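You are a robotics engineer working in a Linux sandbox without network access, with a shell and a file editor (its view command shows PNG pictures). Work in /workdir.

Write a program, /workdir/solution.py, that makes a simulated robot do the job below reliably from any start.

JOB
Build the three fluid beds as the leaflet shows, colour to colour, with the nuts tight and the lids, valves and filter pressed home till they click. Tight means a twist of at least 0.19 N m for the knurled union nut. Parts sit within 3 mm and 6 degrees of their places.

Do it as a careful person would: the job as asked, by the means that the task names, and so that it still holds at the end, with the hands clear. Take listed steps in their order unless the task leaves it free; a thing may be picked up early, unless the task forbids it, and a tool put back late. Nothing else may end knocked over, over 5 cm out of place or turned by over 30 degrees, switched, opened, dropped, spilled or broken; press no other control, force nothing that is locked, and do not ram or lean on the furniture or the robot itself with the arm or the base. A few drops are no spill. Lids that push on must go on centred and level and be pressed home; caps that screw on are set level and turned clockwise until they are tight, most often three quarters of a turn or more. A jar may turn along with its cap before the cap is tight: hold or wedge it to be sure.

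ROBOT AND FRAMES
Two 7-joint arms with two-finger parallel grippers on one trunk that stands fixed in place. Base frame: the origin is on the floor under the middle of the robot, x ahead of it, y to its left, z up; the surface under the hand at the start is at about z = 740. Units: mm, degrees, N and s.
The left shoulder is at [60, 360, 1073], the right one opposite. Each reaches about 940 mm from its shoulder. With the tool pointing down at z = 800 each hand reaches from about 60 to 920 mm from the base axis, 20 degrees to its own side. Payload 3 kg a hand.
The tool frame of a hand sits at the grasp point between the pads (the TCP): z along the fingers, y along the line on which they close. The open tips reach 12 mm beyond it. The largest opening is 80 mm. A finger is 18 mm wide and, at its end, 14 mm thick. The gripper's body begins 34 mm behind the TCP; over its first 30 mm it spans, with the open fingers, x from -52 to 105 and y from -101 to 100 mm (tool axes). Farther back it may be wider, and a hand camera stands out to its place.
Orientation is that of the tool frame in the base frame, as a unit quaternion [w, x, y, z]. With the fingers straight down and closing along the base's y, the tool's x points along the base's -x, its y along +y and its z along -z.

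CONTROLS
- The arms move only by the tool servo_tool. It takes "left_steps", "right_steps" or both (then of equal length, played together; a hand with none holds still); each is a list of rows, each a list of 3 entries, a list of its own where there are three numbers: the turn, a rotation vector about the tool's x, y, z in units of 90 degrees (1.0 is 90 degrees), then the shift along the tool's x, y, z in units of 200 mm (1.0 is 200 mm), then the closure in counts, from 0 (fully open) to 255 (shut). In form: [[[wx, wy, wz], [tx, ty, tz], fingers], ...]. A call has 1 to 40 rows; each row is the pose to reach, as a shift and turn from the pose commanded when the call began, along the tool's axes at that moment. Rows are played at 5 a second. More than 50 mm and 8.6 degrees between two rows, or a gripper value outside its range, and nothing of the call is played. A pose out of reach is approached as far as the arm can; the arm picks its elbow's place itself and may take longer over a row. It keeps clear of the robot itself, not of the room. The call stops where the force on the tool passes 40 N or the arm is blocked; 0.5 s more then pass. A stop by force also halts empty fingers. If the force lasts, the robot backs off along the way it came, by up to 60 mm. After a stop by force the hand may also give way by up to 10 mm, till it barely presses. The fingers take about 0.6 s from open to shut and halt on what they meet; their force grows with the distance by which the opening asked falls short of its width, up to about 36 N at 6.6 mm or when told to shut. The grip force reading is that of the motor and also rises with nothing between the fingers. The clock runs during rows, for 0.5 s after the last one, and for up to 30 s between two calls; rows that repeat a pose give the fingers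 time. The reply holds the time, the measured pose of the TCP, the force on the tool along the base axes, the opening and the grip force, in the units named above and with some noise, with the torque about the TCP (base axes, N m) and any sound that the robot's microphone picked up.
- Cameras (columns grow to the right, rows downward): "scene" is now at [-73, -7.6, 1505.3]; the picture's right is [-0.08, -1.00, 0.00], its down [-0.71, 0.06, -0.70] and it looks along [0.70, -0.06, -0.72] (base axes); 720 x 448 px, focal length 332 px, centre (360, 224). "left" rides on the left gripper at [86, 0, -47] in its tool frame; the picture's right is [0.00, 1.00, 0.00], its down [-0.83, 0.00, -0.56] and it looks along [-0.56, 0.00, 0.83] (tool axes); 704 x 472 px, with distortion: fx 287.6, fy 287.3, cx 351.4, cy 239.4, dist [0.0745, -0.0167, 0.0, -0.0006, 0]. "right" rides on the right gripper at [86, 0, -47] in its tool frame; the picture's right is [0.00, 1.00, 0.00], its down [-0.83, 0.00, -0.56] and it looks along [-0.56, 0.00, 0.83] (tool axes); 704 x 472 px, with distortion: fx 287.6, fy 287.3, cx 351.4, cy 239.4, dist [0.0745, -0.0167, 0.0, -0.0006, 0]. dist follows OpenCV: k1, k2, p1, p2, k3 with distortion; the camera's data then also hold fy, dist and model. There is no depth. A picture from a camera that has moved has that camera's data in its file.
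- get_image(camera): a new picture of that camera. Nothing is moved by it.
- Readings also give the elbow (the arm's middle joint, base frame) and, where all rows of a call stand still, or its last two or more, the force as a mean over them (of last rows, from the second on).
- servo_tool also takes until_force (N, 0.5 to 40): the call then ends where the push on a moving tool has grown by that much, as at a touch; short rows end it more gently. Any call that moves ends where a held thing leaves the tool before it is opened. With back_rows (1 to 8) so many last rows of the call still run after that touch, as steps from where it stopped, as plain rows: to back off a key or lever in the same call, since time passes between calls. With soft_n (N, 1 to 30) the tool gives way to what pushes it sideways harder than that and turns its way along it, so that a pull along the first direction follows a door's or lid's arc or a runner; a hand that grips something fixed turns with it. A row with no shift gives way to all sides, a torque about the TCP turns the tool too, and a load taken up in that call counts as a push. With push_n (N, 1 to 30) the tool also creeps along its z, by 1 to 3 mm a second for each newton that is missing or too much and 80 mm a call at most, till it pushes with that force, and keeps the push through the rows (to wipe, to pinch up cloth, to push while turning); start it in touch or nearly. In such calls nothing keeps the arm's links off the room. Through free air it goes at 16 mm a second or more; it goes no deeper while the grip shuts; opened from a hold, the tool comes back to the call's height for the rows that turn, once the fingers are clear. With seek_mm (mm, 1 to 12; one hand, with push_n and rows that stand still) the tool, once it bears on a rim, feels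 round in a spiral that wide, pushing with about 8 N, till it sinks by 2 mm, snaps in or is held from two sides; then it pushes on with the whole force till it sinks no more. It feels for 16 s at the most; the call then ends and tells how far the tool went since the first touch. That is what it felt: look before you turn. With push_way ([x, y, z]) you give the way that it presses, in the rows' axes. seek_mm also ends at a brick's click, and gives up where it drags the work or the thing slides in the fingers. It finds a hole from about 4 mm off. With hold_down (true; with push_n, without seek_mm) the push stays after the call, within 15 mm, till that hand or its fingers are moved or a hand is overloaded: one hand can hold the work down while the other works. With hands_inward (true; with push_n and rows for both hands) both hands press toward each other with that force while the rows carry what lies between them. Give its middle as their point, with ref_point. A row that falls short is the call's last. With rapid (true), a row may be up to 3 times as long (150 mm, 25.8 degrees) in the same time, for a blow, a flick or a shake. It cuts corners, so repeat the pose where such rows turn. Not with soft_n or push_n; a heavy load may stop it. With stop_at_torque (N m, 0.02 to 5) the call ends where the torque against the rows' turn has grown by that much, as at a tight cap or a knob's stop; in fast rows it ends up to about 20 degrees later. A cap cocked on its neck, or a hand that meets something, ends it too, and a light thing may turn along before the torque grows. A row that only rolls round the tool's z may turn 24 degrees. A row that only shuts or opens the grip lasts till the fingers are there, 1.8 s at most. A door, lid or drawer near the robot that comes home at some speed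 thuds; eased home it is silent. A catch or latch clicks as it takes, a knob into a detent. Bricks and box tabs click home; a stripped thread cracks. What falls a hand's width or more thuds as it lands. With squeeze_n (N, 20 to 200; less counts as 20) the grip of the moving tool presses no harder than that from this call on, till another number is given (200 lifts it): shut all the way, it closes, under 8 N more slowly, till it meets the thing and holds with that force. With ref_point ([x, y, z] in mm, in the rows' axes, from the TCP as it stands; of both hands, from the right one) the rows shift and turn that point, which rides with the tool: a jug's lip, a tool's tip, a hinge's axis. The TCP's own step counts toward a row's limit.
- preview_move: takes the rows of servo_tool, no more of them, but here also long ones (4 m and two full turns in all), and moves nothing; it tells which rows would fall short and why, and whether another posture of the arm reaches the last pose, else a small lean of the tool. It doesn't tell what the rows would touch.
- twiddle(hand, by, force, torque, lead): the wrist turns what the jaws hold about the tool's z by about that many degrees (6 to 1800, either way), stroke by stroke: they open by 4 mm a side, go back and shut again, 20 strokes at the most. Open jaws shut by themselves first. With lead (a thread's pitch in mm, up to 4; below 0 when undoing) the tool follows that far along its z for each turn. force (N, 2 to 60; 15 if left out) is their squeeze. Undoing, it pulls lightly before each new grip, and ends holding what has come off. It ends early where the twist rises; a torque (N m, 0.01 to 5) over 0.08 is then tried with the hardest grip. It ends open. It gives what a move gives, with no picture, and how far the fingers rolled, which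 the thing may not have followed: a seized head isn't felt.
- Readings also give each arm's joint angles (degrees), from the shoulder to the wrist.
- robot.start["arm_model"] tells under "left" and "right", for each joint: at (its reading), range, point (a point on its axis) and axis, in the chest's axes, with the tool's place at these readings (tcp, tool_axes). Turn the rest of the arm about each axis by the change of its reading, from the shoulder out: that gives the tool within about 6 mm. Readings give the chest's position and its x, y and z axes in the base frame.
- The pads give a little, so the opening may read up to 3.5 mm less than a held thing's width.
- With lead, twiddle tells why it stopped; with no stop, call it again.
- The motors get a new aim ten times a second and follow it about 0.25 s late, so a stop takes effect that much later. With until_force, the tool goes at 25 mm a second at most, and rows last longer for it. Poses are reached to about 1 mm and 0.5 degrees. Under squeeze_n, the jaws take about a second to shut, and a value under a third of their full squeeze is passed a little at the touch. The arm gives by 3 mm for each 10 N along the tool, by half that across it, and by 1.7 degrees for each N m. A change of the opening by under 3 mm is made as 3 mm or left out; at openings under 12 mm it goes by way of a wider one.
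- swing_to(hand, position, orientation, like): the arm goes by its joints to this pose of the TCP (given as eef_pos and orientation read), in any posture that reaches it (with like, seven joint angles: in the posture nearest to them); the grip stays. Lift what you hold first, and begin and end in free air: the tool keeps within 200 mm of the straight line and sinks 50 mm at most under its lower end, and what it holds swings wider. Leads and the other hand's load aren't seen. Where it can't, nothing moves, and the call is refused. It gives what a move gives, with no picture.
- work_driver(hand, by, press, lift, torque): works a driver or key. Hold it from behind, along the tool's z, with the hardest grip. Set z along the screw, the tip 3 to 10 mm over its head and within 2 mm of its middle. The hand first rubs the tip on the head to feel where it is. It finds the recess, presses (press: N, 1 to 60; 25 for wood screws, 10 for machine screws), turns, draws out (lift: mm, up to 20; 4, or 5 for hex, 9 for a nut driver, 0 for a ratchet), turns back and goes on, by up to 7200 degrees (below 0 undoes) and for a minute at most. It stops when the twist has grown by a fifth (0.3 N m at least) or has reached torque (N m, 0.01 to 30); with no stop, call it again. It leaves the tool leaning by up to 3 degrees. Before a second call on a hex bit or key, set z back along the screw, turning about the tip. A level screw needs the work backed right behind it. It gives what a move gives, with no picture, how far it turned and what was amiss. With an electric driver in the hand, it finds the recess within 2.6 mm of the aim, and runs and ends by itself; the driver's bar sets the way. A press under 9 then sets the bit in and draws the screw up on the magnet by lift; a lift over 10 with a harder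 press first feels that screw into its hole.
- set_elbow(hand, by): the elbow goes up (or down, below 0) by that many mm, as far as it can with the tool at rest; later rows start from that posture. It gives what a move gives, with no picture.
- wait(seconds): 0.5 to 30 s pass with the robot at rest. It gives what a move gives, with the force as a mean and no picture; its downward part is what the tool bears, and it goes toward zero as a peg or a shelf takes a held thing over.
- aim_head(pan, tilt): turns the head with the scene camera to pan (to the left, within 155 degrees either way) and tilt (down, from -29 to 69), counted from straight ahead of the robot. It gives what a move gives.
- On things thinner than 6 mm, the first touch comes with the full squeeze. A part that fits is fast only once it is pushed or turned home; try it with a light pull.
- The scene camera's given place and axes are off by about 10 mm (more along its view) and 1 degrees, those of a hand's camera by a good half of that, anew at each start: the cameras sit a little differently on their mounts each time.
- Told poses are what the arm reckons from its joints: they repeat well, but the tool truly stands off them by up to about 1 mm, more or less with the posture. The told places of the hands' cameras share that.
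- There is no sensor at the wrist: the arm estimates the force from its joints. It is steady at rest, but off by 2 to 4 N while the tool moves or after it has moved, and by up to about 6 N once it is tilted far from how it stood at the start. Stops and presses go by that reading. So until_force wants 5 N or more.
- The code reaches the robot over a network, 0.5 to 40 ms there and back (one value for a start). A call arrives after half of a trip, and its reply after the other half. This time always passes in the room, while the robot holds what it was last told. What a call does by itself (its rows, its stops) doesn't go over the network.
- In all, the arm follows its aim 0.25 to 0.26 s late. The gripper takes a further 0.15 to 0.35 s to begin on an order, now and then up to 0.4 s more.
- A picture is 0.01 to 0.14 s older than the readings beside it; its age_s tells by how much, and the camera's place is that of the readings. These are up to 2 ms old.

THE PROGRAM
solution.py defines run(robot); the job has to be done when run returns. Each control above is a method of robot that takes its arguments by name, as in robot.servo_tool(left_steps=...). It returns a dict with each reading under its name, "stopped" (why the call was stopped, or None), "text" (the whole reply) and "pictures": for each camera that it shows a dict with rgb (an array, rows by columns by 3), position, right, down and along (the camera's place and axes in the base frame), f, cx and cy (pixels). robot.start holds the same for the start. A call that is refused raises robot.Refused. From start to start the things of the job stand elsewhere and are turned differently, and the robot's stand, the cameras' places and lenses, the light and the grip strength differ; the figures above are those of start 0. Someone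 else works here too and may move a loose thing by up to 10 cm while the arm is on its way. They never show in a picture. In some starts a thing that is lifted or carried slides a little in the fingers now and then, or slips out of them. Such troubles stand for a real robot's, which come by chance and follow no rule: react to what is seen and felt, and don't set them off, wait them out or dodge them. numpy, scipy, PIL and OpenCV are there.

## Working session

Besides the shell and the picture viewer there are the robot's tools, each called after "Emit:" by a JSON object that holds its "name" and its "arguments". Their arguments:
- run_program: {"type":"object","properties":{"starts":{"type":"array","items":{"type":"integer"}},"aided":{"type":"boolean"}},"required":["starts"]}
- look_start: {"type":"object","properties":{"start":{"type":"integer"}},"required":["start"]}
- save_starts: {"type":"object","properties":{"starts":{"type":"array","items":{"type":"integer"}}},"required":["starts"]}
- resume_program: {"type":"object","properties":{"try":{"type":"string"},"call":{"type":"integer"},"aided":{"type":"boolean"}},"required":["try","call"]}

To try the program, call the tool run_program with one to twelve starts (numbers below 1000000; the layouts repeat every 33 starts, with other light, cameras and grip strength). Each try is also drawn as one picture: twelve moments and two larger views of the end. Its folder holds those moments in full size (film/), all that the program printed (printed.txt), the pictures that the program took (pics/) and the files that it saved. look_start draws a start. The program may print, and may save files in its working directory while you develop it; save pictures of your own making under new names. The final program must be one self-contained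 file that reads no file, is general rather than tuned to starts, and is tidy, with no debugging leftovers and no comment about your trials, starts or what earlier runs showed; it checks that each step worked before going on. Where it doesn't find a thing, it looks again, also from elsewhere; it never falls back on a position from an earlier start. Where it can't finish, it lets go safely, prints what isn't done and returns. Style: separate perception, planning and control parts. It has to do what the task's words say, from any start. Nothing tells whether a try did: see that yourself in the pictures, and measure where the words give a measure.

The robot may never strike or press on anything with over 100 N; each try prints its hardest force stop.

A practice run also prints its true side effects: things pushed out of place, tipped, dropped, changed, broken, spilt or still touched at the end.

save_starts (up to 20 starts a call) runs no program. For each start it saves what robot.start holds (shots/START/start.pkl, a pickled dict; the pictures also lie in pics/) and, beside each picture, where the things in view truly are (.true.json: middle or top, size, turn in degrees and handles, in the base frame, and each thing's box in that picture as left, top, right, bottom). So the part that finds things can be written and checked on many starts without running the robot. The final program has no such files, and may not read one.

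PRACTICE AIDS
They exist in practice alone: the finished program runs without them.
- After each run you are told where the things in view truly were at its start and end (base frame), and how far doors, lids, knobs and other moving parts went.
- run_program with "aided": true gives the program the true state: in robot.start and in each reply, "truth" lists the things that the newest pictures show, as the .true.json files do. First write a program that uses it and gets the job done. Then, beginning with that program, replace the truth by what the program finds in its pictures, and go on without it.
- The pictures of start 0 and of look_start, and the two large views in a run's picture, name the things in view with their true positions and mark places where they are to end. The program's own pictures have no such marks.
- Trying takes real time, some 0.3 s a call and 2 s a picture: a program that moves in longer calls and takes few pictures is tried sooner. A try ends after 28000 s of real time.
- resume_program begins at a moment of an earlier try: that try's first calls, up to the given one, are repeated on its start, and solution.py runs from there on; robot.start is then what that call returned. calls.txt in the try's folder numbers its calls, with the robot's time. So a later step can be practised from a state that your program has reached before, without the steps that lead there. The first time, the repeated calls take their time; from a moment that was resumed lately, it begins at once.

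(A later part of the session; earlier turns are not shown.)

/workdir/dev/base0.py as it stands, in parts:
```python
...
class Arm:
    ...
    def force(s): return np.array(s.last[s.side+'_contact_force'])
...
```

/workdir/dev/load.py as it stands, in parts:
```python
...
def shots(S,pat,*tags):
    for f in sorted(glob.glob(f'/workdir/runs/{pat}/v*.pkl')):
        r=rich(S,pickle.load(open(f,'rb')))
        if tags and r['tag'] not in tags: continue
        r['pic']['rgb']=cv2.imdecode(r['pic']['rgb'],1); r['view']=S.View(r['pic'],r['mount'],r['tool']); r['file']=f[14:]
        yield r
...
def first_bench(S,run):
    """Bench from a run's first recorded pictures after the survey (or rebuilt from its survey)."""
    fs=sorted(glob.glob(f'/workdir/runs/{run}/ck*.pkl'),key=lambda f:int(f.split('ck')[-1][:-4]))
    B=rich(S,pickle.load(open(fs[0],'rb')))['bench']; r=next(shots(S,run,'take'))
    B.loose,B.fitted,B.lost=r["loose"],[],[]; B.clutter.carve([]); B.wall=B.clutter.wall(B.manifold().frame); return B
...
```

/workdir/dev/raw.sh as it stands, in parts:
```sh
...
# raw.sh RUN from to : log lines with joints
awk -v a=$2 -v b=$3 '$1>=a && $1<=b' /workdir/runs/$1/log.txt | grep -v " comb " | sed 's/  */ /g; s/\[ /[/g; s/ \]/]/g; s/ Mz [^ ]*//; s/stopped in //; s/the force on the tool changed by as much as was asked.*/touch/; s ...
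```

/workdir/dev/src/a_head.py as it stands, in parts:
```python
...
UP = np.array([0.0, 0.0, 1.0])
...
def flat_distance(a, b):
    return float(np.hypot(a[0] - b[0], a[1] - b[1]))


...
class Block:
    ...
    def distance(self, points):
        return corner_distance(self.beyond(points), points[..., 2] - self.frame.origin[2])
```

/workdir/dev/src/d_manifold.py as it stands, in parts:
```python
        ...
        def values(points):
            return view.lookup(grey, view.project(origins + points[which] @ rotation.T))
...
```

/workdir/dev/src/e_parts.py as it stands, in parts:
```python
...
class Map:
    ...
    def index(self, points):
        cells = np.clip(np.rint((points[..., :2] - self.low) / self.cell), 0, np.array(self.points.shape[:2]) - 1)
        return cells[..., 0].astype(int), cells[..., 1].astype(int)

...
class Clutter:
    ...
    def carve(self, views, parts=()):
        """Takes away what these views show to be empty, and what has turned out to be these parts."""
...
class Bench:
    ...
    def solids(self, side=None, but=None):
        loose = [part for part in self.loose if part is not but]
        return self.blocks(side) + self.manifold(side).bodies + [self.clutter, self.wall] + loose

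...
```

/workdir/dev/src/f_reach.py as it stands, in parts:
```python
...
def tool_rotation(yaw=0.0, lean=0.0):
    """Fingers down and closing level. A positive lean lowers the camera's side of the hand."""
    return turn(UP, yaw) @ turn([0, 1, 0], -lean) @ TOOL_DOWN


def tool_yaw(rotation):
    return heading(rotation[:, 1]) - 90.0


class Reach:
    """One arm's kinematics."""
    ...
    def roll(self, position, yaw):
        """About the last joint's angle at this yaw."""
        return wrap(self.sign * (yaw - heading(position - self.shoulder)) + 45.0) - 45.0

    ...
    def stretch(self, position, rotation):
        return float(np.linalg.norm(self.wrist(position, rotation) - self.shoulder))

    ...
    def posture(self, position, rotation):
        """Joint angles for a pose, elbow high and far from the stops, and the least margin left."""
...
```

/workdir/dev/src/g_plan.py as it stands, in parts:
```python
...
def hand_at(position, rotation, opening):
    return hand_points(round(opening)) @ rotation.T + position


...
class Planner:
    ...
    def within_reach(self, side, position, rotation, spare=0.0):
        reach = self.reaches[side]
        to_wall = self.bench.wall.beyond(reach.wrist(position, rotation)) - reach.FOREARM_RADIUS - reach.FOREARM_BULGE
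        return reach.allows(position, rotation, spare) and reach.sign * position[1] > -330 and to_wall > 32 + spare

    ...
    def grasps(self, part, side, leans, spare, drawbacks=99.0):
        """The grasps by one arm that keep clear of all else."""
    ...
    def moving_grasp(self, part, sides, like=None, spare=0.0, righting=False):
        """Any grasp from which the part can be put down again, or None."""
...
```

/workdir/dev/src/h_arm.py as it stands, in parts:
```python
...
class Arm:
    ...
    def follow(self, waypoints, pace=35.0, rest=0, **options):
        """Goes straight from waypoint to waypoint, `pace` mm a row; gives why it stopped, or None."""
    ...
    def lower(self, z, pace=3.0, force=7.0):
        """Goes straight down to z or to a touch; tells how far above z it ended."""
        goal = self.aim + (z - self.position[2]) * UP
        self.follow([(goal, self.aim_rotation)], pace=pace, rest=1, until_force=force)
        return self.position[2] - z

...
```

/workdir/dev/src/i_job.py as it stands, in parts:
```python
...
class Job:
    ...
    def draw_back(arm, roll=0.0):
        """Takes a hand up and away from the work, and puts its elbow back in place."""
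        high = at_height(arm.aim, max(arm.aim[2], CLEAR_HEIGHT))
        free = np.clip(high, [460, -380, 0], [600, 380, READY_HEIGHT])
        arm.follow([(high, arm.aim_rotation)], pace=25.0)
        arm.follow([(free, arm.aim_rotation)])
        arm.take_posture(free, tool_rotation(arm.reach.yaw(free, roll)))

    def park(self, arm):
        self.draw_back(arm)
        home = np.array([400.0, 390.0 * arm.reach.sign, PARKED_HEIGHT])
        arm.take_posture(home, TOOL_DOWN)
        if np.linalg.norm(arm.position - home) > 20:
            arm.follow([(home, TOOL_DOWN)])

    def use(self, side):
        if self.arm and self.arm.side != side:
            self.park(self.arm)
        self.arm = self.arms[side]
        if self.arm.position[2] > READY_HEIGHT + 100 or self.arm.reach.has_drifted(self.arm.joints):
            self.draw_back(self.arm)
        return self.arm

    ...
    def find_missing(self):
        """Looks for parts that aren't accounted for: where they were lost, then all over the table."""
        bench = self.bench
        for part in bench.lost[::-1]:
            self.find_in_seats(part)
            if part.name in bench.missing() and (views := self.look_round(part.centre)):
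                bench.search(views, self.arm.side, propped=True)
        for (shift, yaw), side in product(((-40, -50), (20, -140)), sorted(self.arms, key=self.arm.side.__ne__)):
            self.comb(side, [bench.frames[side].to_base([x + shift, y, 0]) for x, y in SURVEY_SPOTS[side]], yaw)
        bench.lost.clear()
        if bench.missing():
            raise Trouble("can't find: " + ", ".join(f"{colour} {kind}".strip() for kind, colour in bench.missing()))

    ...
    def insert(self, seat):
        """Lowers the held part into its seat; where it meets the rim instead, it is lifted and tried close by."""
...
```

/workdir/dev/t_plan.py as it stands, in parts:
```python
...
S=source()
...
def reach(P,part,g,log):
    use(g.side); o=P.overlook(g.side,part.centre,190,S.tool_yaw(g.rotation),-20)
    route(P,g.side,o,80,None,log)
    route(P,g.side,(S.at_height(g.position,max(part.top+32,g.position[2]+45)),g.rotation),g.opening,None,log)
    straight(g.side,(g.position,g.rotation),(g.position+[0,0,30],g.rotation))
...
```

```bash
cd /workdir/dev; cat > /tmp/a.py <<'E'
import sys; sys.path.insert(0,'/workdir/dev')
from t_plan import *
B=first_bench(S,'033_start18'); P=S.Planner(B,RE)
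print(B.low,B.high,[type(s).__name__ for s in B.solids('left') if not isinstance(s,S.Body)])
for xy in ((927,379),(925,-200)):
  part=min(B.loose,key=lambda p:S.flat_distance(p.centre,xy)); side='left' if xy[1]>0 else 'right'
  print(part,part.centre)
  for lean in (0,10,20,30,-15,-30):
    for yaw in (0,-90,180):
        R=S.tool_rotation(yaw,lean); p=part.centre+[0,0,12]
        pts=S.hand_at(p,R,56)
        print(lean,yaw,round(RE[side].stretch(p,R)),P.within_reach(side,p,R),round(RE[side].posture(p,R)[1]),RE[side].posture(p,R)[0].round(),[round(s.distance(pts).min()) for s in B.solids(side) if not isinstance(s,S.Body)])
E
timeout 200 python /tmp/a.py
```

```text
[ 246.8  -574.21  768.7 ] [1026.8   665.79  768.7 ] ['Block', 'Block', 'Clutter', 'Block']
disc [927.33 380.92 745.17]
0 0 787 False -90 [-1. 77. -0. 40.  0. 57. -1.] [215, 218, 0, 179]
0 -90 787 False -90 [ -1.  77.  -0.  40.   0.  57. -91.] [210, 263, 28, 172]
0 180 787 False -90 [  -2.   77.    1.   40.   -1.   57. -181.] [249, 218, 0, 179]
10 0 756 False -90 [-1. 78.  0. 40.  0. 48. -2.] [203, 215, 0, 179]
10 -90 789 False -90 [ -7.  77.   9.  40.   1.  58. -95.] [215, 272, 48, 162]
10 180 823 False -90 [  -2.   76.    1.   40.   -1.   65. -181.] [255, 222, 0, 179]
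20 0 730 False -90 [-2. 91.  0. 19.  0. 49. -2.] [196, 211, 0, 179]
20 -90 793 False -90 [-12.  79.  17.  40.   2.  59. -99.] [219, 279, 56, 135]
20 180 861 False -90 [  -1.   75.    0.   40.   -1.   72. -181.] [262, 226, 0, 179]
30 0 711 True 18 [-2. 81.  1. 44.  1. 25. -2.] [193, 206, 0, 179]
30 -90 799 False -90 [ -17.   80.   25.   40.    3.   60. -102.] [224, 283, 68, 100]
30 180 900 False -90 [  -1.   75.   -0.   40.   -1.   80. -181.] [268, 230, 0, 179]
-15 0 841 False -90 [-1. 76. -0. 40.  0. 69. -1.] [237, 224, 0, 179]
-15 -90 788 False -90 [  7.  78. -13.  40.  -2.  57. -85.] [204, 251, 0, 193]
-15 180 742 False -90 [  -2.   84.    2.   31.   -2.   49. -181.] [237, 213, 0, 179]
-30 0 900 False -90 [-1. 75. -1. 40.  0. 80. -1.] [258, 230, 0, 179]
-30 -90 794 False -90 [ 14.  81. -26.  40.  -3.  59. -80.] [193, 222, 0, 221]
-30 180 711 True 18 [  -5.   81.    8.   44.  -11.   26. -177.] [211, 206, 0, 179]
nut [ 925.23 -199.88  750.5 ]
0 0 799 False -90 [10. 77.  0. 40. -0. 57. 11.] [186, 107, 0, 760]
0 -90 799 False -90 [ 11.  77.  -1.  40.   2.  57. 100.] [181, 94, 0, 753]
0 180 799 False -90 [  10.   77.    1.   40.   -1.   57. -169.] [228, 128, 0, 760]
10 0 768 False -90 [11. 78. -2. 40. -0. 48. 11.] [172, 97, 0, 760]
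10 -90 806 False -90 [ 16.  77. -10.  40.   1.  58. 103.] [178, 88, 0, 743]
10 180 834 False -90 [   9.   76.    2.   40.   -1.   64. -170.] [238, 134, 0, 760]
20 0 742 False -90 [12. 86. -4. 28. -1. 45. 13.] [163, 89, 0, 760]
20 -90 815 False -90 [ 21.  78. -18.  40.   0.  60. 106.] [175, 82, 0, 715]
20 180 871 False -90 [   8.   75.    3.   40.   -0.   72. -170.] [248, 138, 0, 760]
30 0 723 False -90 [12. 92. -5. 23. -3. 36. 16.] [160, 84, 0, 760]
30 -90 826 False -90 [ 26.  80. -26.  40.  -1.  63. 109.] [171, 77, 0, 681]
30 180 910 False -90 [   7.   74.    5.   40.   -0.   79. -170.] [253, 137, 0, 760]
-15 0 852 False -90 [ 9. 75.  2. 40. -0. 68. 10.] [211, 127, 0, 760]
-15 -90 792 False -90 [ 3. 78. 12. 40.  3. 55. 94.] [187, 103, 0, 774]
-15 180 754 False -90 [  12.   79.   -2.   41.   -1.   42. -168.] [215, 116, 0, 760]
-30 0 910 False -90 [ 8. 74.  4. 40.  0. 79. 10.] [235, 137, 0, 760]
-30 -90 790 False -90 [-4. 81. 25. 40.  4. 54. 88.] [192, 112, 0, 802]
-30 180 723 False -90 [  12.   92.   -3.   23.   -5.   36. -164.] [191, 105, 0, 760]
```

```bash
cd /workdir/dev; ls ../shots | tr '\n' ' '; cat > /tmp/a.py <<'E'
import json,glob,numpy as np
for n in range(20):
    T={}
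    for f in glob.glob(f'/workdir/shots/{n}/**/*.true.json',recursive=True):
        d=json.load(open(f)); d=d if isinstance(d,list) else d.get('things',d)
        for t in d:
            if any(k in t['name'] for k in ('disc','ring','tube','nut','lid','valve','filter')) and 'centre' in t: T[(t['name'],tuple(t['centre']))]=t
    L=sorted([(round(min(np.linalg.norm(np.array(t['centre'])-[60,s*360,1073]) for s in(1,-1))),t['name'].split()[-1],t['centre'][:2]) for t in T.values()])[::-1]
    print(n,len(L),L[:3])
E
timeout 100 python /tmp/a.py
```

```text
0 1 10 11 12 13 14 15 16 17 18 19 2 3 4 5 6 7 8 9 0 16 [(834, 'tube', [837.0, -392.0]), (826, 'ring', [795.0, 178.0]), (813, 'lid', [798.0, 257.0])]
1 16 [(844, 'ring', [830.0, 255.0]), (834, 'disc', [799.0, 155.0]), (778, 'lid', [697.0, 55.0])]
2 16 [(878, 'tube', [876.0, -246.0]), (848, 'disc', [842.0, 372.0]), (830, 'lid', [815.0, 250.0])]
3 16 [(872, 'valve', [869.0, -337.0]), (848, 'ring', [816.0, 162.0]), (826, 'lid', [753.0, 51.0])]
4 16 [(899, 'lid', [897.0, 323.0]), (882, 'disc', [874.0, 452.0]), (859, 'tube', [827.0, -118.0])]
5 16 [(890, 'tube', [894.0, -430.0]), (871, 'ring', [859.0, 247.0]), (798, 'disc', [773.0, 216.0])]
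6 16 [(847, 'ring', [840.0, 324.0]), (776, 'nut', [764.0, -398.0]), (775, 'tube', [761.0, -228.0])]
7 16 [(886, 'ring', [874.0, 238.0]), (884, 'lid', [881.0, 316.0]), (784, 'tube', [783.0, -365.0])]
8 16 [(850, 'lid', [842.0, 296.0]), (844, 'lid', [792.0, 94.0]), (788, 'valve', [691.0, 17.0])]
9 16 [(924, 'lid', [922.0, 291.0]), (910, 'valve', [842.0, 28.0]), (897, 'tube', [903.0, -304.0])]
10 16 [(928, 'tube', [937.0, -318.0]), (908, 'valve', [899.0, 237.0]), (857, 'nut', [852.0, -320.0])]
11 16 [(941, 'lid', [940.0, 285.0]), (877, 'ring', [858.0, 204.0]), (867, 'lid', [821.0, 103.0])]
12 16 [(875, 'tube', [871.0, -229.0]), (822, 'ring', [805.0, 248.0]), (769, 'valve', [741.0, -214.0])]
13 16 [(849, 'ring', [827.0, 203.0]), (821, 'lid', [753.0, 65.0]), (757, 'disc', [737.0, 280.0])]
14 16 [(922, 'lid', [913.0, 234.0]), (898, 'disc', [896.0, 333.0]), (793, 'tube', [786.0, -258.0])]
15 16 [(901, 'lid', [882.0, 186.0]), (832, 'valve', [768.0, 69.0]), (825, 'tube', [823.0, -443.0])]
16 16 [(833, 'disc', [807.0, 192.0]), (782, 'lid', [704.0, 60.0]), (762, 'nut', [742.0, -260.0])]
17 16 [(852, 'nut', [846.0, -307.0]), (792, 'disc', [767.0, 222.0]), (785, 'disc', [726.0, 105.0])]
18 16 [(937, 'nut', [925.0, -200.0]), (927, 'disc', [927.0, 379.0]), (818, 'disc', [806.0, 425.0])]
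19 16 [(920, 'ring', [916.0, 290.0]), (811, 'disc', [796.0, 265.0]), (791, 'tube', [777.0, -218.0])]
```

```bash
cd /workdir; for r in 032_start11 032_start14 033_start19 029_start10 029_start9; do echo == $r; grep -E -A12 "grip .*\[9[0-9][0-9]\." runs/$r/log.txt | grep -E "grip|held|until_f" | sed 's/  */ /g; s/ Mz [^ ]*//' | cut -c1-150 | head -5; done; cat dev/src/h_arm.py
```

```text
== 032_start11
1129 1927 grip green lid [940.1 285. 747.6] t0 h0 
1131 1931 . servo l 11 until_f [937.5 285.8 760. ] F [-1.5 -0.5 1.6] w 59.0 q [ -9 89 28 43 -31 7 -185] 
1133 1934 . servo l 3 until_f [937.5 286.6 790.4] F [-2.1 -1.8 -0.1] w 46.0 q [ -10 82 26 51 -32 6 -181] 
1133 1934 held green lid [-7.3 0. 10.5] t133 h-0 left yaw -195 lean -47 open 59
1136 1954 . servo l 9 until_f [479.5 96.5 761.2] F [-0.8 -0.2 2.9] w 46.0 q [ 27 40 -6 112 42 69 21] 
== 032_start14
 215 330 grip purple lid [911.5 233.9 747.8] t0 h0 
 218 335 . servo l 11 until_f [911.4 233.9 759. ] F [0.8 0.2 0.7] w 60.4 q [ 7 79 1 46 21 29 -39] 
 220 339 . servo l 3 until_f [911.2 234.3 789.5] F [ 0.5 0.1 -0.2] w 45.9 q [ 7 73 1 51 21 29 -39] 
 220 339 held purple lid [5.6 0. 9.8] t150 h-180 left yaw -30 lean 30 open 59
 221 344 . servo l 40 [671.5 273. 782.7] F [0.5 1.3 1.6] w 12.9 q [ 20 38 -12 110 14 32 -50] STOP stopped in row 18 (left hand): the held thing left t
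== 033_start19
 153 228 grip ring [917.4 288.4 744.7] t0 h0 
 155 232 . servo l 10 until_f [904.3 275.1 756.7] F [1.2 0.2 0.6] w 19.1 q [ -6 79 20 47 6 35 -55] 
 157 236 . servo l 3 until_f [904.2 275.6 786.6] F [ 0.4 2.4 -0.7] w 5.4 q [ -7 74 20 52 6 35 -54] 
 157 236 held ring [ 6.5 18.5 11. ] t150 h180 left yaw -45 lean 30 open 19
 160 251 . servo l 10 until_f [398.4 119.8 757.4] F [0.9 0.7 0.7] w 5.4 q [104 43 -46 153 21 -2 75] 
== 029_start10
== 029_start9
1307 2252 grip purple lid [922. 289.4 747.5] t0 h0 
1308 2255 . servo l 11 until_f [921.3 289.9 758.1] F [ 0.3 -1.8 0.5] w 59.1 q [ 5 79 -1 46 13 26 -20] 
1312 2260 . servo l 3 until_f [921.9 289.7 788.9] F [ 0.8 -0.9 0.4] w 45.9 q [ 5 74 -1 51 13 26 -20] 
1312 2260 held purple lid [ 5.8 -0. 9.8] t150 h180 left yaw -15 lean 30 open 59
1314 2270 . servo l 9 until_f [477.7 74. 759. ] F [-0.1 -1.4 0.2] w 45.9 q [ 53 39 -1 135 61 -26 -10] 
# ======================================================================================
# Control
# ======================================================================================

class Arm:
    """One arm with its jaws and camera."""

    def __init__(self, robot, side):
        self.robot, self.side = robot, side
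        self.reach = Reach(robot.start, side)
        self.mount = np.zeros(6)
        self.clicked = False
        self._take(robot.start)
        self._aim_at_reading()
        self.opening = self.width

    @property
    def pose(self):
        return self.position, self.rotation

    @property
    def holding(self):
        return self.opening == 0 and self.width > 3

    def _take(self, reply):
        w, x, y, z = reply[self.side + "_orientation"]
        self.position = np.array(reply[self.side + "_eef_pos"], float)
        self.rotation = Rotation.from_quat([x, y, z, w]).as_matrix()
        self.force = np.array(reply[self.side + "_contact_force"], float)
        self.moment = np.array(reply[self.side + "_moment"], float)
        self.joints = np.array(reply[self.side + "_joint angles"], float)
        self.width = float(reply[self.side + "_width"])
        self.clicked |= bool(re.search(r"heard:.*(snap|click)", reply["text"]))

    def _aim_at_reading(self):
        self.aim, self.aim_rotation = self.position.copy(), self.rotation.copy()

    def _play(self, rows, **options):
        """Plays rows of (position, rotation, opening) in one call; gives why it stopped, or None."""
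        steps = [[(Rotation.from_matrix(self.aim_rotation.T @ rotation).as_rotvec() / (np.pi / 2)).tolist(),
                  (self.aim_rotation.T @ (position - self.aim) / 200).tolist(),
                  int(np.clip(round(255 * (1 - opening / 80)), 0, 255))] for position, rotation, opening in rows]
        try:
            reply = self.robot.servo_tool(**{self.side + "_steps": steps}, **options)
        except self.robot.Refused as refusal:
            raise Trouble(f"a move was refused: {refusal}") from refusal
        self._take(reply)
        self.aim, self.aim_rotation, self.opening = rows[-1]
        stopped = reply["stopped"] or ("out of reach" if "out of reach" in reply["text"] else None)
        if stopped or np.linalg.norm(self.position - self.aim) > 3 + 0.6 * np.linalg.norm(self.force):
            self._aim_at_reading()
        return stopped

    def follow(self, waypoints, pace=35.0, rest=0, **options):
        """Goes straight from waypoint to waypoint, `pace` mm a row; gives why it stopped, or None."""
        poses = self.reach.through([(self.aim, self.aim_rotation), *waypoints], pace, 8.0)
        rows = [(*pose, self.opening) for pose in poses + poses[-1:] * rest]
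        while rows:
            count = 1
            while count < min(40, len(rows)) and np.trace(self.aim_rotation.T @ rows[count][1]) > -0.9:
                count += 1
            stopped = self._play(rows[:count], **options)
            if stopped:
                return stopped
            rows = rows[count:]
        return None

    def travel(self, waypoints, **options):
        """A move that is expected to meet nothing."""
        stopped = self.follow(waypoints, **options)
        if stopped:
            raise Trouble(f"the {self.side} arm was stopped: {stopped}")

    def shift(self, by, **options):
        self.travel([(self.aim + by, self.aim_rotation)], **options)

    def settle(self, position, rotation, tolerance=(0.35, 0.35, 1.5)):
        """Goes to a pose and corrects what the arm's friction leaves over."""
        for gain in (1.0, 0.6, 0.6):
            error = position - self.position
            twist = Rotation.from_matrix(rotation @ self.rotation.T).as_rotvec()
            if np.all(np.abs(error) < tolerance) and np.degrees(np.linalg.norm(twist)) < 0.7:
                return
            self.travel([(self.aim + gain * error, Rotation.from_rotvec(gain * twist).as_matrix() @ self.aim_rotation)],
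                        pace=12.0, rest=2)

    def lower(self, z, pace=3.0, force=7.0):
        """Goes straight down to z or to a touch; tells how far above z it ended."""
        goal = self.aim + (z - self.position[2]) * UP
        self.follow([(goal, self.aim_rotation)], pace=pace, rest=1, until_force=force)
        return self.position[2] - z

    def descend(self, z, pace=5.0):
        """Goes down where the way should be free; tells whether it was. Only a touch that is felt twice counts."""
        return any(self.lower(z, pace) < 2.5 for _ in range(2))

    def lift(self, by):
        """Goes straight up with what is held; tells whether it came along freely."""
        return not self.follow([(self.aim + by * UP, self.aim_rotation)], pace=10.0, until_force=32)

    def press(self, force, lowest):
        """Bears straight down harder and harder, till the force (less after a click) or a height is reached."""
        start = self.position
        for _ in range(16):
            missing = force * (0.7 if self.clicked else 1) - self.force[2]
            step = at_height(0.8 * (start - self.position), -np.clip(missing / 4, 1.5, 4))
            if missing < 0 or self.position[2] < lowest or self.follow([(self.aim + step, self.aim_rotation)], 2.0, 1):
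                break
        self.relax()

    def relax(self):
        """Takes a downward push off without moving the tool much."""
        if self.force[2] > 5 and self.aim[2] < self.position[2]:
            self.follow([(at_height(self.aim, self.position[2]), self.aim_rotation)], pace=5.0)

    def jaws(self, opening, then=()):
        """Sets the opening, and then goes through any poses that are given."""
        if abs(opening - self.opening) > 0.5 or then:
            here = self.aim, self.aim_rotation
            self._play([(*pose, min(opening, 80.0)) for pose in [here] + (list(then) or [here])])

    def shut(self, squeeze=200):
        self._play([(self.aim, self.aim_rotation, 0.0)] * 2, squeeze_n=squeeze)

    def twist(self, arc, axis_point, limit):
        """Turns what is gripped clockwise along an arc, up to a torque; gives the torque about the upright axis."""
        def torque():
            return (self.moment + np.cross(self.position - axis_point, self.force) / 1000)[2]

        before, width = torque(), self.width
        stopped = self._play([(*pose, self.opening) for pose in arc], stop_at_torque=limit)
        if stopped and not re.search("torque|left the tool", stopped):
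            raise Trouble(f"the {self.side} arm was stopped: {stopped}")
        return limit if stopped or self.width < width - 6 else min(torque() - before, limit)

    def take_posture(self, position, rotation):
        """Goes by the joints to a pose in free air, with the elbow well placed; if that is refused, it stays."""
        x, y, z, w = Rotation.from_matrix(rotation).as_quat().tolist()
        with suppress(self.robot.Refused):
            reply = self.robot.swing_to(hand=self.side, position=position.tolist(), orientation=[w, x, y, z],
                                        like=self.reach.posture(position, rotation)[0].tolist())
            self._take(reply)
            self._aim_at_reading()
            if reply["stopped"]:
                raise Trouble(f"the {self.side} arm was stopped: {reply['stopped']}")

    def look(self):
        picture = self.robot.get_image(camera=self.side)["pictures"][self.side]
        return View(picture, self.mount, (*self.pose, self.width))
```

```bash
cd /workdir; cat dev/src/a_head.py; cat dev/src/c_body.py
```

```text
"""Builds the three fluid beds of the leaflet with a two-armed robot.

The file has five parts: the kit's measures, perception (pictures to poses), planning (reach,
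clearance, grasps, free spots), control (arm and jaws) and the job itself.
Units are mm, degrees and N; poses are in the base frame unless a name says otherwise.
"""
import re
from collections import Counter
from contextlib import suppress
from copy import copy
from dataclasses import dataclass, field, replace
from functools import lru_cache, partial
from itertools import permutations, product

import cv2
import numpy as np
from scipy.ndimage import binary_opening, distance_transform_edt, gaussian_filter1d, maximum_filter
from scipy.spatial.transform import Rotation

# ======================================================================================
# The kit
# ======================================================================================

TABLE_Z = 740.0
BED_COLOURS = ("purple", "green", "orange")

# Manifold frame: origin on the plate's top under the middle socket, x away from the labels.
PLATE_X, PLATE_Y, PLATE_HEIGHT = (-84.2, 40.2), (-179.8, 140.0), 28.0
SOCKET_Y = (95.0, 0.0, -95.0)
SOCKET_HEIGHT, COLLAR_RADIUS = 23.4, 35.9
VALVE_HOLES = [np.array([-64.0, y, 0.0]) for y in SOCKET_Y]
FILTER_HOLE = np.array([-34.0, -158.0, 0.0])
HOLES = [(hole, 4.6) for hole in VALVE_HOLES] + [(FILTER_HOLE, 6.1)]

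# The wooden valve rack; its frame lies in the middle of its top.
RACK_X, RACK_Y, RACK_HEIGHT = (-26.5, 26.5), (-103.0, 103.0), 18.0
RACK_HOLE_Y = (77.5, 27.5, -22.5, -77.5)

# Every part is a stack of hollow cylinders along its axis, which points up when it is fitted:
# (from, to, inner radius, outer radius, colour). "own" stands for the colour of its bed.
SHAPES = {
    "disc": [(-5, 5, 0, 22.3, "cream")],
    "ring": [(-4, 4, 17.2, 22.4, "black")],
    "tube": [(-31, -27.5, 17, 22.4, "white"), (-27.5, -9, 17, 20.05, "white"),
             (-9, 17.5, 17, 20.05, "own"), (17.5, 31, 17, 20.05, "white")],
    "nut": [(-9.5, 6, 25.8, 29.5, "grey"), (6, 9.5, 20.7, 29.5, "grey")],
    "lid": [(-7.5, 3.5, 20.3, 23.5, "own"), (3.5, 7.5, 0, 23.5, "own")],
    "valve": [(-17.7, -8.7, 0, 4.1, "brass"), (-8.7, 2.6, 0, 7.2, "brass"),
              (2.6, 6, 0, 2.5, "brass"), (6, 18, 0, 8.6, "red")],
    "filter": [(-27.7, -18, 0, 5.8, "blue"), (-18, -10, 0, 12.8, "blue"), (-10, 8, 0, 12.2, "white"),
               (8, 14.8, 0, 12.8, "blue"), (14.8, 27.7, 0, 3.2, "blue")],
    "socket": [(-SOCKET_HEIGHT, 0, 22.9, 25.6, "grey")],
}
BEVELS = {"disc": 1.2, "ring": 1.3, "tube": 0.6, "nut": 0.6, "lid": 1.1, "valve": 0.6}
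KEY_COLOUR = {"disc": "cream", "ring": "black", "tube": "own", "nut": "grey", "lid": "own",
              "valve": "red", "filter": "blue"}
STUB_LENGTH = 9.3
LYING_SLOPE = {"valve": 6.5, "tube": -2.4}

# The leaflet's steps in their order. For each part, the height of its middle over the plate when it
# is home, and when it first meets the mouth that takes it.
HEIGHTS = {"disc": (8.0, 28.4), "ring": (17.0, 27.4), "tube": (52.0, 54.4), "nut": (23.7, 92.5),
           "lid": (79.5, 90.5), "valve": (9.3, 17.7), "filter": (18.8, 27.7)}
NUT_PITCH, NUT_TRAVEL = 3.0, 9.0
# The hand can't follow these parts all the way: it lets them go with its TCP at this height over the plate.
RELEASE_HEIGHT = {"disc": 36.2, "ring": 36.2, "nut": 52.0}

UP = np.array([0.0, 0.0, 1.0])


class Trouble(Exception):
    """A step did not work; it may be tried again."""


def unit(v):
    v = np.asarray(v, float)
    return v / np.maximum(np.linalg.norm(v, axis=-1, keepdims=True), 1e-9)


def turn(axis, degrees):
    return Rotation.from_rotvec(unit(axis) * np.radians(degrees)).as_matrix()


def heading(v):
    return float(np.degrees(np.arctan2(v[1], v[0])))


def direction(azimuth, elevation=0.0):
    a, e = np.radians([azimuth, elevation])
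    return np.array([np.cos(a) * np.cos(e), np.sin(a) * np.cos(e), np.sin(e)])


def wrap(degrees):
    return (degrees + 180.0) % 360.0 - 180.0


def angle_between(a, b):
    return float(np.degrees(np.arccos(np.clip(np.dot(a, b), -1, 1))))


def flat_distance(a, b):
    return float(np.hypot(a[0] - b[0], a[1] - b[1]))


def at_height(point, z):
    return np.array([point[0], point[1], z], float)


def grid_points(xs, ys, zs):
    return np.array(list(product(xs, ys, zs)), float)


def corner_distance(a, b):
    """Signed distance to a solid, from the distances beyond two of its faces that meet squarely."""
    return np.hypot(np.maximum(a, 0), np.maximum(b, 0)) + np.minimum(np.maximum(a, b), 0)


@dataclass
class Frame:
    """A level frame, such as the manifold's."""
    origin: np.ndarray
    yaw: float

    def to_base(self, points):
        return np.asarray(points, float) @ turn(UP, self.yaw).T + self.origin

    def from_base(self, points):
        return (np.asarray(points, float) - self.origin) @ turn(UP, self.yaw)


@dataclass(eq=False)
class Block:
    """A box on the table, with its frame on its top."""
    frame: Frame
    x: tuple
    y: tuple

    def beyond(self, points):
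        """How far points lie outside it, seen from above."""
        local = self.frame.from_base(points)
        dx, dy = (np.abs(local[..., i] - np.mean(ends)) - np.ptp(ends) / 2
                  for i, ends in enumerate((self.x, self.y)))
        return corner_distance(dx, dy)

    def distance(self, points):
        return corner_distance(self.beyond(points), points[..., 2] - self.frame.origin[2])

@dataclass(eq=False)
class Body:
    """A part and its pose."""
    kind: str
    centre: np.ndarray
    axis: np.ndarray = field(default_factory=UP.copy)
    colour: str = ""

    def __str__(self):
        return f"{self.colour} {self.kind}".strip()

    @property
    def name(self):
        return self.kind, self.colour

    @property
    def layers(self):
        return SHAPES[self.kind]

    @property
    def radius(self):
        return max(layer[3] for layer in self.layers)

    @property
    def tilt(self):
        return angle_between(self.axis, UP)

    @property
    def top(self):
        return self.centre[2] + self.extent(UP)

    @property
    def foot(self):
        return self.centre[2] - self.extent(-UP)

    def paint(self, colour):
        return self.colour if colour == "own" else colour

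    def extent(self, way):
        """How far it reaches from its centre in this direction."""
        along = float(way @ self.axis)
        across = np.sqrt(max(1 - along ** 2, 0))
        return max(max(start * along, end * along) + outer * across for start, end, _, outer, _ in self.layers)

    def resting_on(self, floor):
        return replace(self, centre=at_height(self.centre, floor + self.extent(-UP)))

    def carried(self, position, rotation):
        """From the frame of a tool at this pose to the base frame."""
        return replace(self, centre=rotation @ self.centre + position, axis=rotation @ self.axis)

    def held_by(self, position, rotation):
        return self.carried(-rotation.T @ position, rotation.T)

    def girth(self, start, end):
        return 2 * max(layer[3] for layer in self.layers if layer[1] > start and layer[0] < end)

    def rim_points(self):
        u, v = self.across()
        outward = circle(np.zeros(3), 1.0, 12)[0][:, :2] @ np.array([u, v])
        return np.vstack([self.centre + along * self.axis + layer[3] * outward
                          for layer in self.layers for along in layer[:2]])

    def across(self):
        first = unit(np.cross(self.axis, np.eye(3)[np.abs(self.axis).argmin()]))
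        return first, np.cross(self.axis, first)

    def distance(self, points, hollow=False):
        """Signed distance of points to the part; its bore counts as filled unless it is taken as hollow."""
        local = points - self.centre
        along = local @ self.axis
        radial = np.sqrt(np.maximum((local ** 2).sum(-1) - along ** 2, 0))
        return np.min([corner_distance(np.maximum(radial - outer, inner - radial) if hollow else radial - outer,
                                       np.maximum(start - along, along - end))
                       for start, end, inner, outer, _ in self.layers], 0)

    def hits(self, eye, rays):
        """For each ray, how far it goes to the part (inf if it misses) and the layer met (-1 in the bore)."""
        local = eye - self.centre
        height, climb = local @ self.axis, rays @ self.axis + 1e-9
        square = np.maximum(1 - climb ** 2, 1e-9)
        nearest = (height * climb - rays @ local) / square
        miss = local @ local - height ** 2 - square * nearest ** 2
        depth, layer = np.full(climb.shape, np.inf), np.full(climb.shape, -1)
        for index, (start, end, inner, outer, _) in enumerate(self.layers):
            ends = (start - height) / climb, (end - height) / climb
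            wall, bore = (np.sqrt(np.maximum(r ** 2 - miss, 0) / square) for r in (outer - 0.05, inner))
            enter = np.maximum(np.minimum(*ends), nearest - wall)
            in_bore = np.abs(enter - nearest) < bore
            enter = np.where(in_bore, nearest + bore, enter)
            first = (enter < np.minimum(np.maximum(*ends), nearest + wall)) & (enter < depth)
            depth, layer = np.where(first, enter, depth), np.where(first, np.where(in_bore, -1, index), layer)
        return depth, layer

    def hides(self, points, eye):
        return self.hits(eye, unit(points - eye))[0] < np.linalg.norm(points - eye, axis=-1) - 0.8

    def outline(self, eye, spacing=2.0):
        """Points on the edges that show from the eye, and the edges' directions there."""
        u, v = self.across()
        bevel, first, last = BEVELS.get(self.kind, 0.0), self.layers[0], self.layers[-1]
        rims = {(first[0], first[2], 0), (first[0], first[3], bevel), (last[1], last[2], 0), (last[1], last[3], bevel)}
        rims |= {(below[1], layer[3], 0) for below, above in zip(self.layers, self.layers[1:])
                 if below[3:] != above[3:] for layer in (below, above)}
        points, tangents, insets = [], [], []
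        for along, radius, inset in sorted(rims):
            angles = np.linspace(0, 2 * np.pi, int(2 * np.pi * radius / spacing), endpoint=False)[:, None]
            outward = np.cos(angles) * u + np.sin(angles) * v
            points.append(self.centre + along * self.axis + radius * outward)
            tangents.append(np.cross(self.axis, outward))
            sight = eye - points[-1]
            steep = np.abs(sight @ self.axis) > np.abs((sight * outward).sum(1))
            insets.append(inset * np.where(steep[:, None], np.sign(along) * self.axis, outward))
        sideways = np.cross(self.axis, eye - self.centre)
        away = np.linalg.norm(sideways)
        for start, end, _, radius, _ in self.layers:
            if away > radius + 1:
                share = radius / away
                spine = self.centre + np.arange(start + 0.7, end - 0.5, spacing)[:, None] * self.axis
                for side in (1, -1):
                    outward = side * np.sqrt(1 - share ** 2) * sideways + share * np.cross(sideways, self.axis)
                    points.append(spine + share * outward)
                    tangents.append(np.tile(self.axis, (len(spine), 1)))
                    insets.append(np.zeros_like(spine))
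        points, tangents, insets = np.vstack(points), np.vstack(tangents), np.vstack(insets)
        shown = ~self.hides(points, eye)
        return (points - insets)[shown], tangents[shown]


def plan_seats(colours):
    """Every part in its finished place, in the manifold's frame and the leaflet's order."""
    seats = []
    for kind, (home, _) in HEIGHTS.items():
        places = {"valve": VALVE_HOLES, "filter": [FILTER_HOLE]}.get(kind, [(0, y) for y in SOCKET_Y])
        seats += [Body(kind, at_height(place, home), colour=colour if KEY_COLOUR[kind] == "own" else "")
                  for place, colour in zip(places, colours)]
    return seats
```

```bash
cd /workdir/dev; cat > /tmp/a.py <<'E'
import sys; sys.path.insert(0,'/workdir/dev')
from t_plan import *
print(RE['left'].low,RE['left'].high,RE['right'].low,RE['right'].high)
B=first_bench(S,'033_start18'); P=S.Planner(B,RE)
def show():
    for x in range(980,830,-12):
        print(x,' '.join(f'{B.clutter.heights[B.clutter.patch.index(np.array([x,y,0.]))]:3.0f}' for y in range(360,220,-8)))
show()
V=[r for r in shots(S,'033_start18','look_round')][:3]
print([t for t in V[0]['truth'] if 'leaf' in t['name']])
B.clutter.carve([r['view'] for r in V]); show()
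for xy in ((927,379),(925,-200)):
  part=min(B.loose,key=lambda p:S.flat_distance(p.centre,xy)); side='left' if xy[1]>0 else 'right'
  g=P.moving_grasp(part,RE); print(part,g and (g.side,g.position,S.tool_yaw(g.rotation),lean(g.rotation),RE[g.side].stretch(g.position,g.rotation)))
E
timeout 200 python /tmp/a.py
```

```text
[-164.  -99. -164.    6. -164.  -33. -209.] [164.  99. 164. 174. 164. 179. 119.] [-164.  -99. -164.    6. -164.  -33. -209.] [164.  99. 164. 174. 164. 179. 119.]
980   0   0   0   0   0   0   0   0   0 288 288 288 288 288 288 288 288 288
968   0   0   0   0   0   0   0   0   0   0 288 288 288 288 288 288 288 288
956   0   0   0   0   0   0   0   0   0   0 288 288 288 288 288 288 288 288
944   0   0   0   0   0   0   0   0   0   0 288 288 288 288 288 288 288 288
932   0   0   0   0   0   0   0   0   0   0 288 288 288 288 288 288 288 288
920   0   0   0   0   0   0   0   0   0   0 288 288 288 288 288 288 288 288
908   0   0   0   0   0   0   0   0   0   0  96 288 288 288 288 288 288 288
896   0   0   0   0   0   0   0   0   0   0  72  84 288 288 288 288 288 288
884   0   0   0   0   0   0   0   0   0   0  48  72  84 288 288 288 288 288
872   0   0   0   0   0   0   0   0   0   0   0   0   0   0   0   0   0   0
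860   0   0   0   0   0   0   0   0   0   0   0   0   0   0   0   0   0   0
848   0   0   0   0   0   0   0   0   0   0   0   0   0   0   0   0   0   0
836   0   0   0   0   0   0   0   0   0   0   0   0   0   0   0   0   0   0
[]
980   0   0   0   0   0   0   0   0   0   0 288 288 288 288 288 288 288 288
968   0   0   0   0   0   0   0   0   0   0 288 288 288 288 288 288 288 288
956   0   0   0   0   0   0   0   0   0   0 288 288 288 288 288 288 288 288
944   0   0   0   0   0   0   0   0   0   0 288 288 288 288 288 288 288 288
932   0   0   0   0   0   0   0   0   0   0 288 288 288 288 288 288 288 288
920   0   0   0   0   0   0   0   0   0   0 240 240 240 240 240 288 288 288
908   0   0   0   0   0   0   0   0   0   0  96 192 192 192 192 192 192 192
896   0   0   0   0   0   0   0   0   0   0  72  84 132 132 132 132 132 132
884   0   0   0   0   0   0   0   0   0   0  48  72  72  72  72  72  72  72
872   0   0   0   0   0   0   0   0   0   0   0   0   0   0   0   0   0   0
860   0   0   0   0   0   0   0   0   0   0   0   0   0   0   0   0   0   0
848   0   0   0   0   0   0   0   0   0   0   0   0   0   0   0   0   0   0
836   0   0   0   0   0   0   0   0   0   0   0   0   0   0   0   0   0   0
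disc None
nut None
```

```bash
cd /workdir/dev; cat > /tmp/a.py <<'E'
import sys; sys.path.insert(0,'/workdir/dev')
from t_plan import *
B=first_bench(S,'033_start18'); P=S.Planner(B,RE)
S.Reach.STRETCH=(300,730); S.Reach.ROLL=(-205,80)
for xy in ((927,379),(925,-200)):
  part=min(B.loose,key=lambda p:S.flat_distance(p.centre,xy)); side='left' if xy[1]>0 else 'right'
  for l in (20,25,30,33,-30,-38,-47,-52):
    for g in P.grasps(part,side,[l],0):
        q,m=RE[side].posture(g.position,g.rotation)
        print(part,l,round(S.tool_yaw(g.rotation)),g.position,'str %.1f'%RE[side].stretch(g.position,g.rotation),q.round(),round(m),round(RE[side].roll(g.position,S.tool_yaw(g.rotation))))
print(RE['left'].points, RE['left'].rest)
E
timeout 200 python /tmp/a.py; cat build.sh; cat x_lean.py
```

```text
disc 25 -30 [927.35 380.9  756.35] str 729.1 [ -5.  93.  11.  18.   6.  49. -41.] -90 -31
disc 25 -30 [927.35 380.9  756.35] str 729.1 [ -5.  93.  11.  18.   6.  49. -41.] -90 -31
nut 33 45 [ 924.97 -200.13  764.11] str 729.5 [  5.  97.  21.  14.   4.  45. -49.] -90 -35
nut 33 45 [ 924.97 -200.13  764.11] str 729.5 [  5.  97.  21.  14.   4.  45. -49.] -90 -35
nut -47 -150 [ 922.9  -201.23  764.77] str 706.5 [ -10.   90.   42.   46.  -33.   11. -203.] 6 -200
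nut -47 -150 [ 922.9  -201.23  764.77] str 706.5 [ -10.   90.   42.   46.  -33.   11. -203.] 6 -200
nut -52 -150 [ 921.8  -201.87  764.48] str 704.2 [ -13.   94.   48.   47.  -38.    6. -204.] 5 -200
nut -52 -150 [ 921.8  -201.87  764.48] str 704.2 [ -13.   94.   48.   47.  -38.    6. -204.] 5 -200
[[  60.   360.1 1073.1]
 [  60.   360.1 1073.1]
 [  87.2  354.5 1387.9]
 [ 165.8  330.3 1380.7]
 [ 529.7  217.5 1285.2]
 [ 529.7  217.5 1285.2]
 [ 613.5  191.3 1178.1]] [ 11.6    5.05   5.53 111.17  -0.54  63.88  17.38]
#!/bin/bash
# build.sh -> final solution.py ; build.sh dbg [RESUME=abs.pkl] [UNTIL=kind] [CAP=minutes] [MAXT=troubles] [PEEK=strokes] [EXTRA=file] -> with logging
cd /workdir/dev
python - "$@" <<'PY'
import sys
a=sys.argv[1:]
s='\n\n\n'.join(open(f'src/{f}.py').read().strip('\n') for f in open('order.txt').read().split())+'\n'
if a:
    o=dict(RESUME=None,UNTIL=None,CAP=50,MAXT=8,PEEK=0,EXTRA=None)
    for x in a[1:]:
        k,v=x.split('='); assert k in o; o[k]=int(v) if v.isdigit() else v
    s+='\n'+''.join(f'_{k}={v!r}\n' for k,v in o.items())+open('src/zz_debug.py').read()
    if o['EXTRA']: s+=open(o['EXTRA']).read()
compile(s,'solution.py','exec'); open('/workdir/solution.py','w').write(s); print(s.count('\n'),'lines')
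PY

def _build2(j):
    j.survey()
    j.bench.fitted+=[replace(s) for s in j.bench.seats if s.kind not in STATIONS]; j.tight=[b for b in j.bench.fitted if b.kind=='nut']
    for k in STATIONS: j.build_step(k)
Job.build=_build2
_ins=Job.insert; _done=[]
def _ins2(j,seat):
    if seat in _done: return _ins(j,seat)
    _done.append(seat); n=len(_done); arm=j.arm
    position,rotation,depth=j.line_up(seat); arm.settle(position+(depth+3)*UP,rotation)
    arm.lower(position[2]+depth-(3.5,3.5,1,3.5)[n-1],pace=2.0)
    pivot=j.bench.frames[arm.side].to_base(at_height(seat.centre,-1)); T=turn(([1,0,0],[0.5,1,0],[1,1,0],[1,0.3,0])[n-1],(11,12,5,10)[n-1])
    arm.follow([(pivot+T@(arm.aim-pivot),T@arm.aim_rotation)],pace=2.0,rest=1)
    if n in(2,4): arm.press(28,position[2]-3)
    if n==1: arm.press(10,position[2]-3)
    _L('INJECT',n); j.let_go(j.held.carried(*arm.pose).top); j.check(seat); j.bench.fitted.pop()
Job.insert=_ins2
```

```bash
cd /workdir/dev; cat > x_far.py <<'E'

def _build2(j):
    for a in j.arms.values(): j.park(a)
    arm=j.use('left')
    for yaw,lean in ((0,30),(-180,-47),(-200,-47)):
        j.draw_back(arm,max(yaw,-150))
        R=tool_rotation(yaw,lean)
        arm.follow([(np.array([800,400,900.]),R),(np.array([900,410,830.]),R)],rest=2)
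        for x in range(935,990,5):
            p=np.array([x,410,830.]); s=arm.follow([(p,R)],pace=10,rest=2)
            a=arm.position.copy(); F=arm.force.copy(); q=arm.joints.copy()
            if s: print(yaw,lean,x,'stop',s,a); break
            d=arm.lower(815,pace=5); print(yaw,lean,x,'str %.0f %.0f'%(arm.reach.stretch(p,R),arm.reach.stretch(p-15*UP,R)),a,arm.position,F,arm.force,arm.joints.round())
        arm.follow([(np.array([800,400,900.]),R)])
Job.build=_build2
E
./build.sh dbg EXTRA=x_far.py
```

```text
2588 lines
```

Emit:
{"name": "run_program", "arguments": {"starts": [11], "aided": true}}

```text
start 11: the program ran to its end; ended at 88 s after 57 calls; force stops 0; side effects: none; picture: runs/034_start11/film.png
truly, at the start (base frame, mm): porous disc middle [617.0, 291.0, 745.0], turned -8.0 degrees; sealing ring middle [512.0, 105.0, 744.0], turned -22.0 degrees; powder tube middle [802.0, -302.0, 771.0], turned -56.0 degrees; porous disc middle [528.0, 200.0, 745.0], turned -16.0 degrees; sealing ring middle [548.0, 292.0, 744.0], turned 8.0 degrees; powder tube middle [560.0, -299.0, 771.0], turned -96.0 degrees; porous disc middle [769.0, 354.0, 745.0], turned -48.0 degrees; sealing ring middle [858.0, 204.0, 744.0], turned 114.0 degrees; powder tube middle [460.0, -296.0, 771.0], turned -156.0 degrees; knurled union nut middle [458.0, -9.0, 749.0], turned 47.0 degrees; dust lid middle [821.0, 103.0, 747.0], turned -79.0 degrees; needle valve middle [779.0, 169.0, 748.0], turned -54.0 degrees; knurled union nut middle [587.0, -182.0, 749.0], turned 165.0 degrees; dust lid middle [940.0, 285.0, 747.0], turned 138.0 degrees; needle valve middle [522.0, 100.0, 754.0], turned 108.0 degrees; knurled union nut middle [716.0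, -314.0, 749.0], turned 108.0 degrees
truly, at the end (base frame, mm): porous disc middle [617.0, 291.0, 745.0], turned -8.0 degrees; sealing ring middle [512.0, 105.0, 744.0], turned -22.0 degrees; powder tube middle [802.0, -302.0, 771.0], turned -56.0 degrees; porous disc middle [528.0, 200.0, 745.0], turned -16.0 degrees; sealing ring middle [548.0, 292.0, 744.0], turned 8.0 degrees; powder tube middle [560.0, -299.0, 771.0], turned -96.0 degrees; porous disc middle [769.0, 354.0, 745.0], turned -48.0 degrees; sealing ring middle [858.0, 204.0, 744.0], turned 114.0 degrees; powder tube middle [460.0, -296.0, 771.0], turned -156.0 degrees; knurled union nut middle [458.0, -9.0, 749.0], turned 47.0 degrees; dust lid middle [821.0, 103.0, 747.0], turned -79.0 degrees; needle valve middle [779.0, 169.0, 748.0], turned -54.0 degrees; knurled union nut middle [587.0, -182.0, 749.0], turned 165.0 degrees; dust lid middle [940.0, 285.0, 747.0], turned 138.0 degrees; needle valve middle [522.0, 100.0, 754.0], turned 108.0 degrees; knurled union nut middle [716.0, -314.0, 749.0], turned 108.0 degrees
0 30 935 str 705 708 [934.6 409.7 829. ] [934.7 409.9 814.7] [-2.6 -1.6  0.8] [0.3 0.  0.5] [-4. 74.  2. 48.  1. 29. -5.]
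0 30 940 str 710 712 [939.7 409.7 828.6] [939.8 409.6 815.4] [-1.7  0.3 -0.2] [-0.6 -0.7  0.7] [-4. 76.  2. 43.  1. 31. -5.]
0 30 945 str 715 717 [944.  409.7 828.8] [944.7 409.9 814.8] [ 0.2 -0.2 -0.8] [-1.9 -0.6 -0.1] [-4. 80.  2. 36.  1. 34. -5.]
0 30 950 str 720 722 [948.8 409.8 828.7] [947.7 409.9 819.7] [-0.5 -0.2 -0.2] [-0.9 -1.2 -0.7] [-4. 85.  2. 27.  1. 39. -5.]
0 30 955 stop out of reach [948.  409.8 822.2]
-180 -47 935 str 686 689 [935.1 409.6 830.8] [934.9 410.2 814.3] [-1.7  0.3 -0.3] [ 0.8 -1.5 -0.2] [ -13.   74.   13.   58.  -31.    3. -165.]
-180 -47 940 str 690 694 [940.4 409.6 830.3] [940.2 409.6 815.2] [-0.6 -1.  -0.4] [-0.8 -0.5  0.1] [ -12.   75.   12.   56.  -27.    4. -168.]
-180 -47 945 str 695 699 [945.3 409.8 830.1] [944.7 409.8 815.4] [-2.2 -1.6 -0.5] [ 0.6 -0.1  3.1] [ -12.   77.   13.   53.  -27.    5. -169.]
-180 -47 950 str 700 704 [949.8 410.4 830. ] [950.  409.5 815.1] [-1.2 -1.8 -1. ] [-0.3 -0.1  2.2] [ -12.   79.   15.   49.  -27.    7. -170.]
-180 -47 955 str 705 709 [955.  409.9 830.6] [955.  409.9 815. ] [-1.3 -0.3 -1.3] [ 0.  -0.9  1.4] [ -12.   81.   16.   45.  -26.    9. -172.]
-180 -47 960 str 710 713 [960.1 409.8 830.8] [959.9 410.3 814.5] [-0.9 -0.6 -1.9] [ 0.4 -0.4  0.3] [ -12.   84.   17.   40.  -26.   11. -174.]
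-180 -47 965 str 715 718 [964.6 409.7 830.2] [964.5 410.2 814.8] [-1.  -2.   0.4] [-1.2 -1.4 -0.3] [ -10.   88.   19.   32.  -24.   15. -177.]
-180 -47 970 str 720 723 [969.7 409.4 831. ] [967.9 409.6 822.8] [-0.8 -1.3 -2. ] [-0.2  0.   0.5] [  -5.   88.    6.   30.   -2.   16. -186.]
-180 -47 975 stop out of reach [969.2 410.1 827. ]
-200 -47 935 stop stopped in row 5 (left hand): the arm was blocked (forearm on something outside); the commanded pose is now the measured one [818.  382.9 888.8]
The three fluid beds are built.
real 38 cpu 0
```

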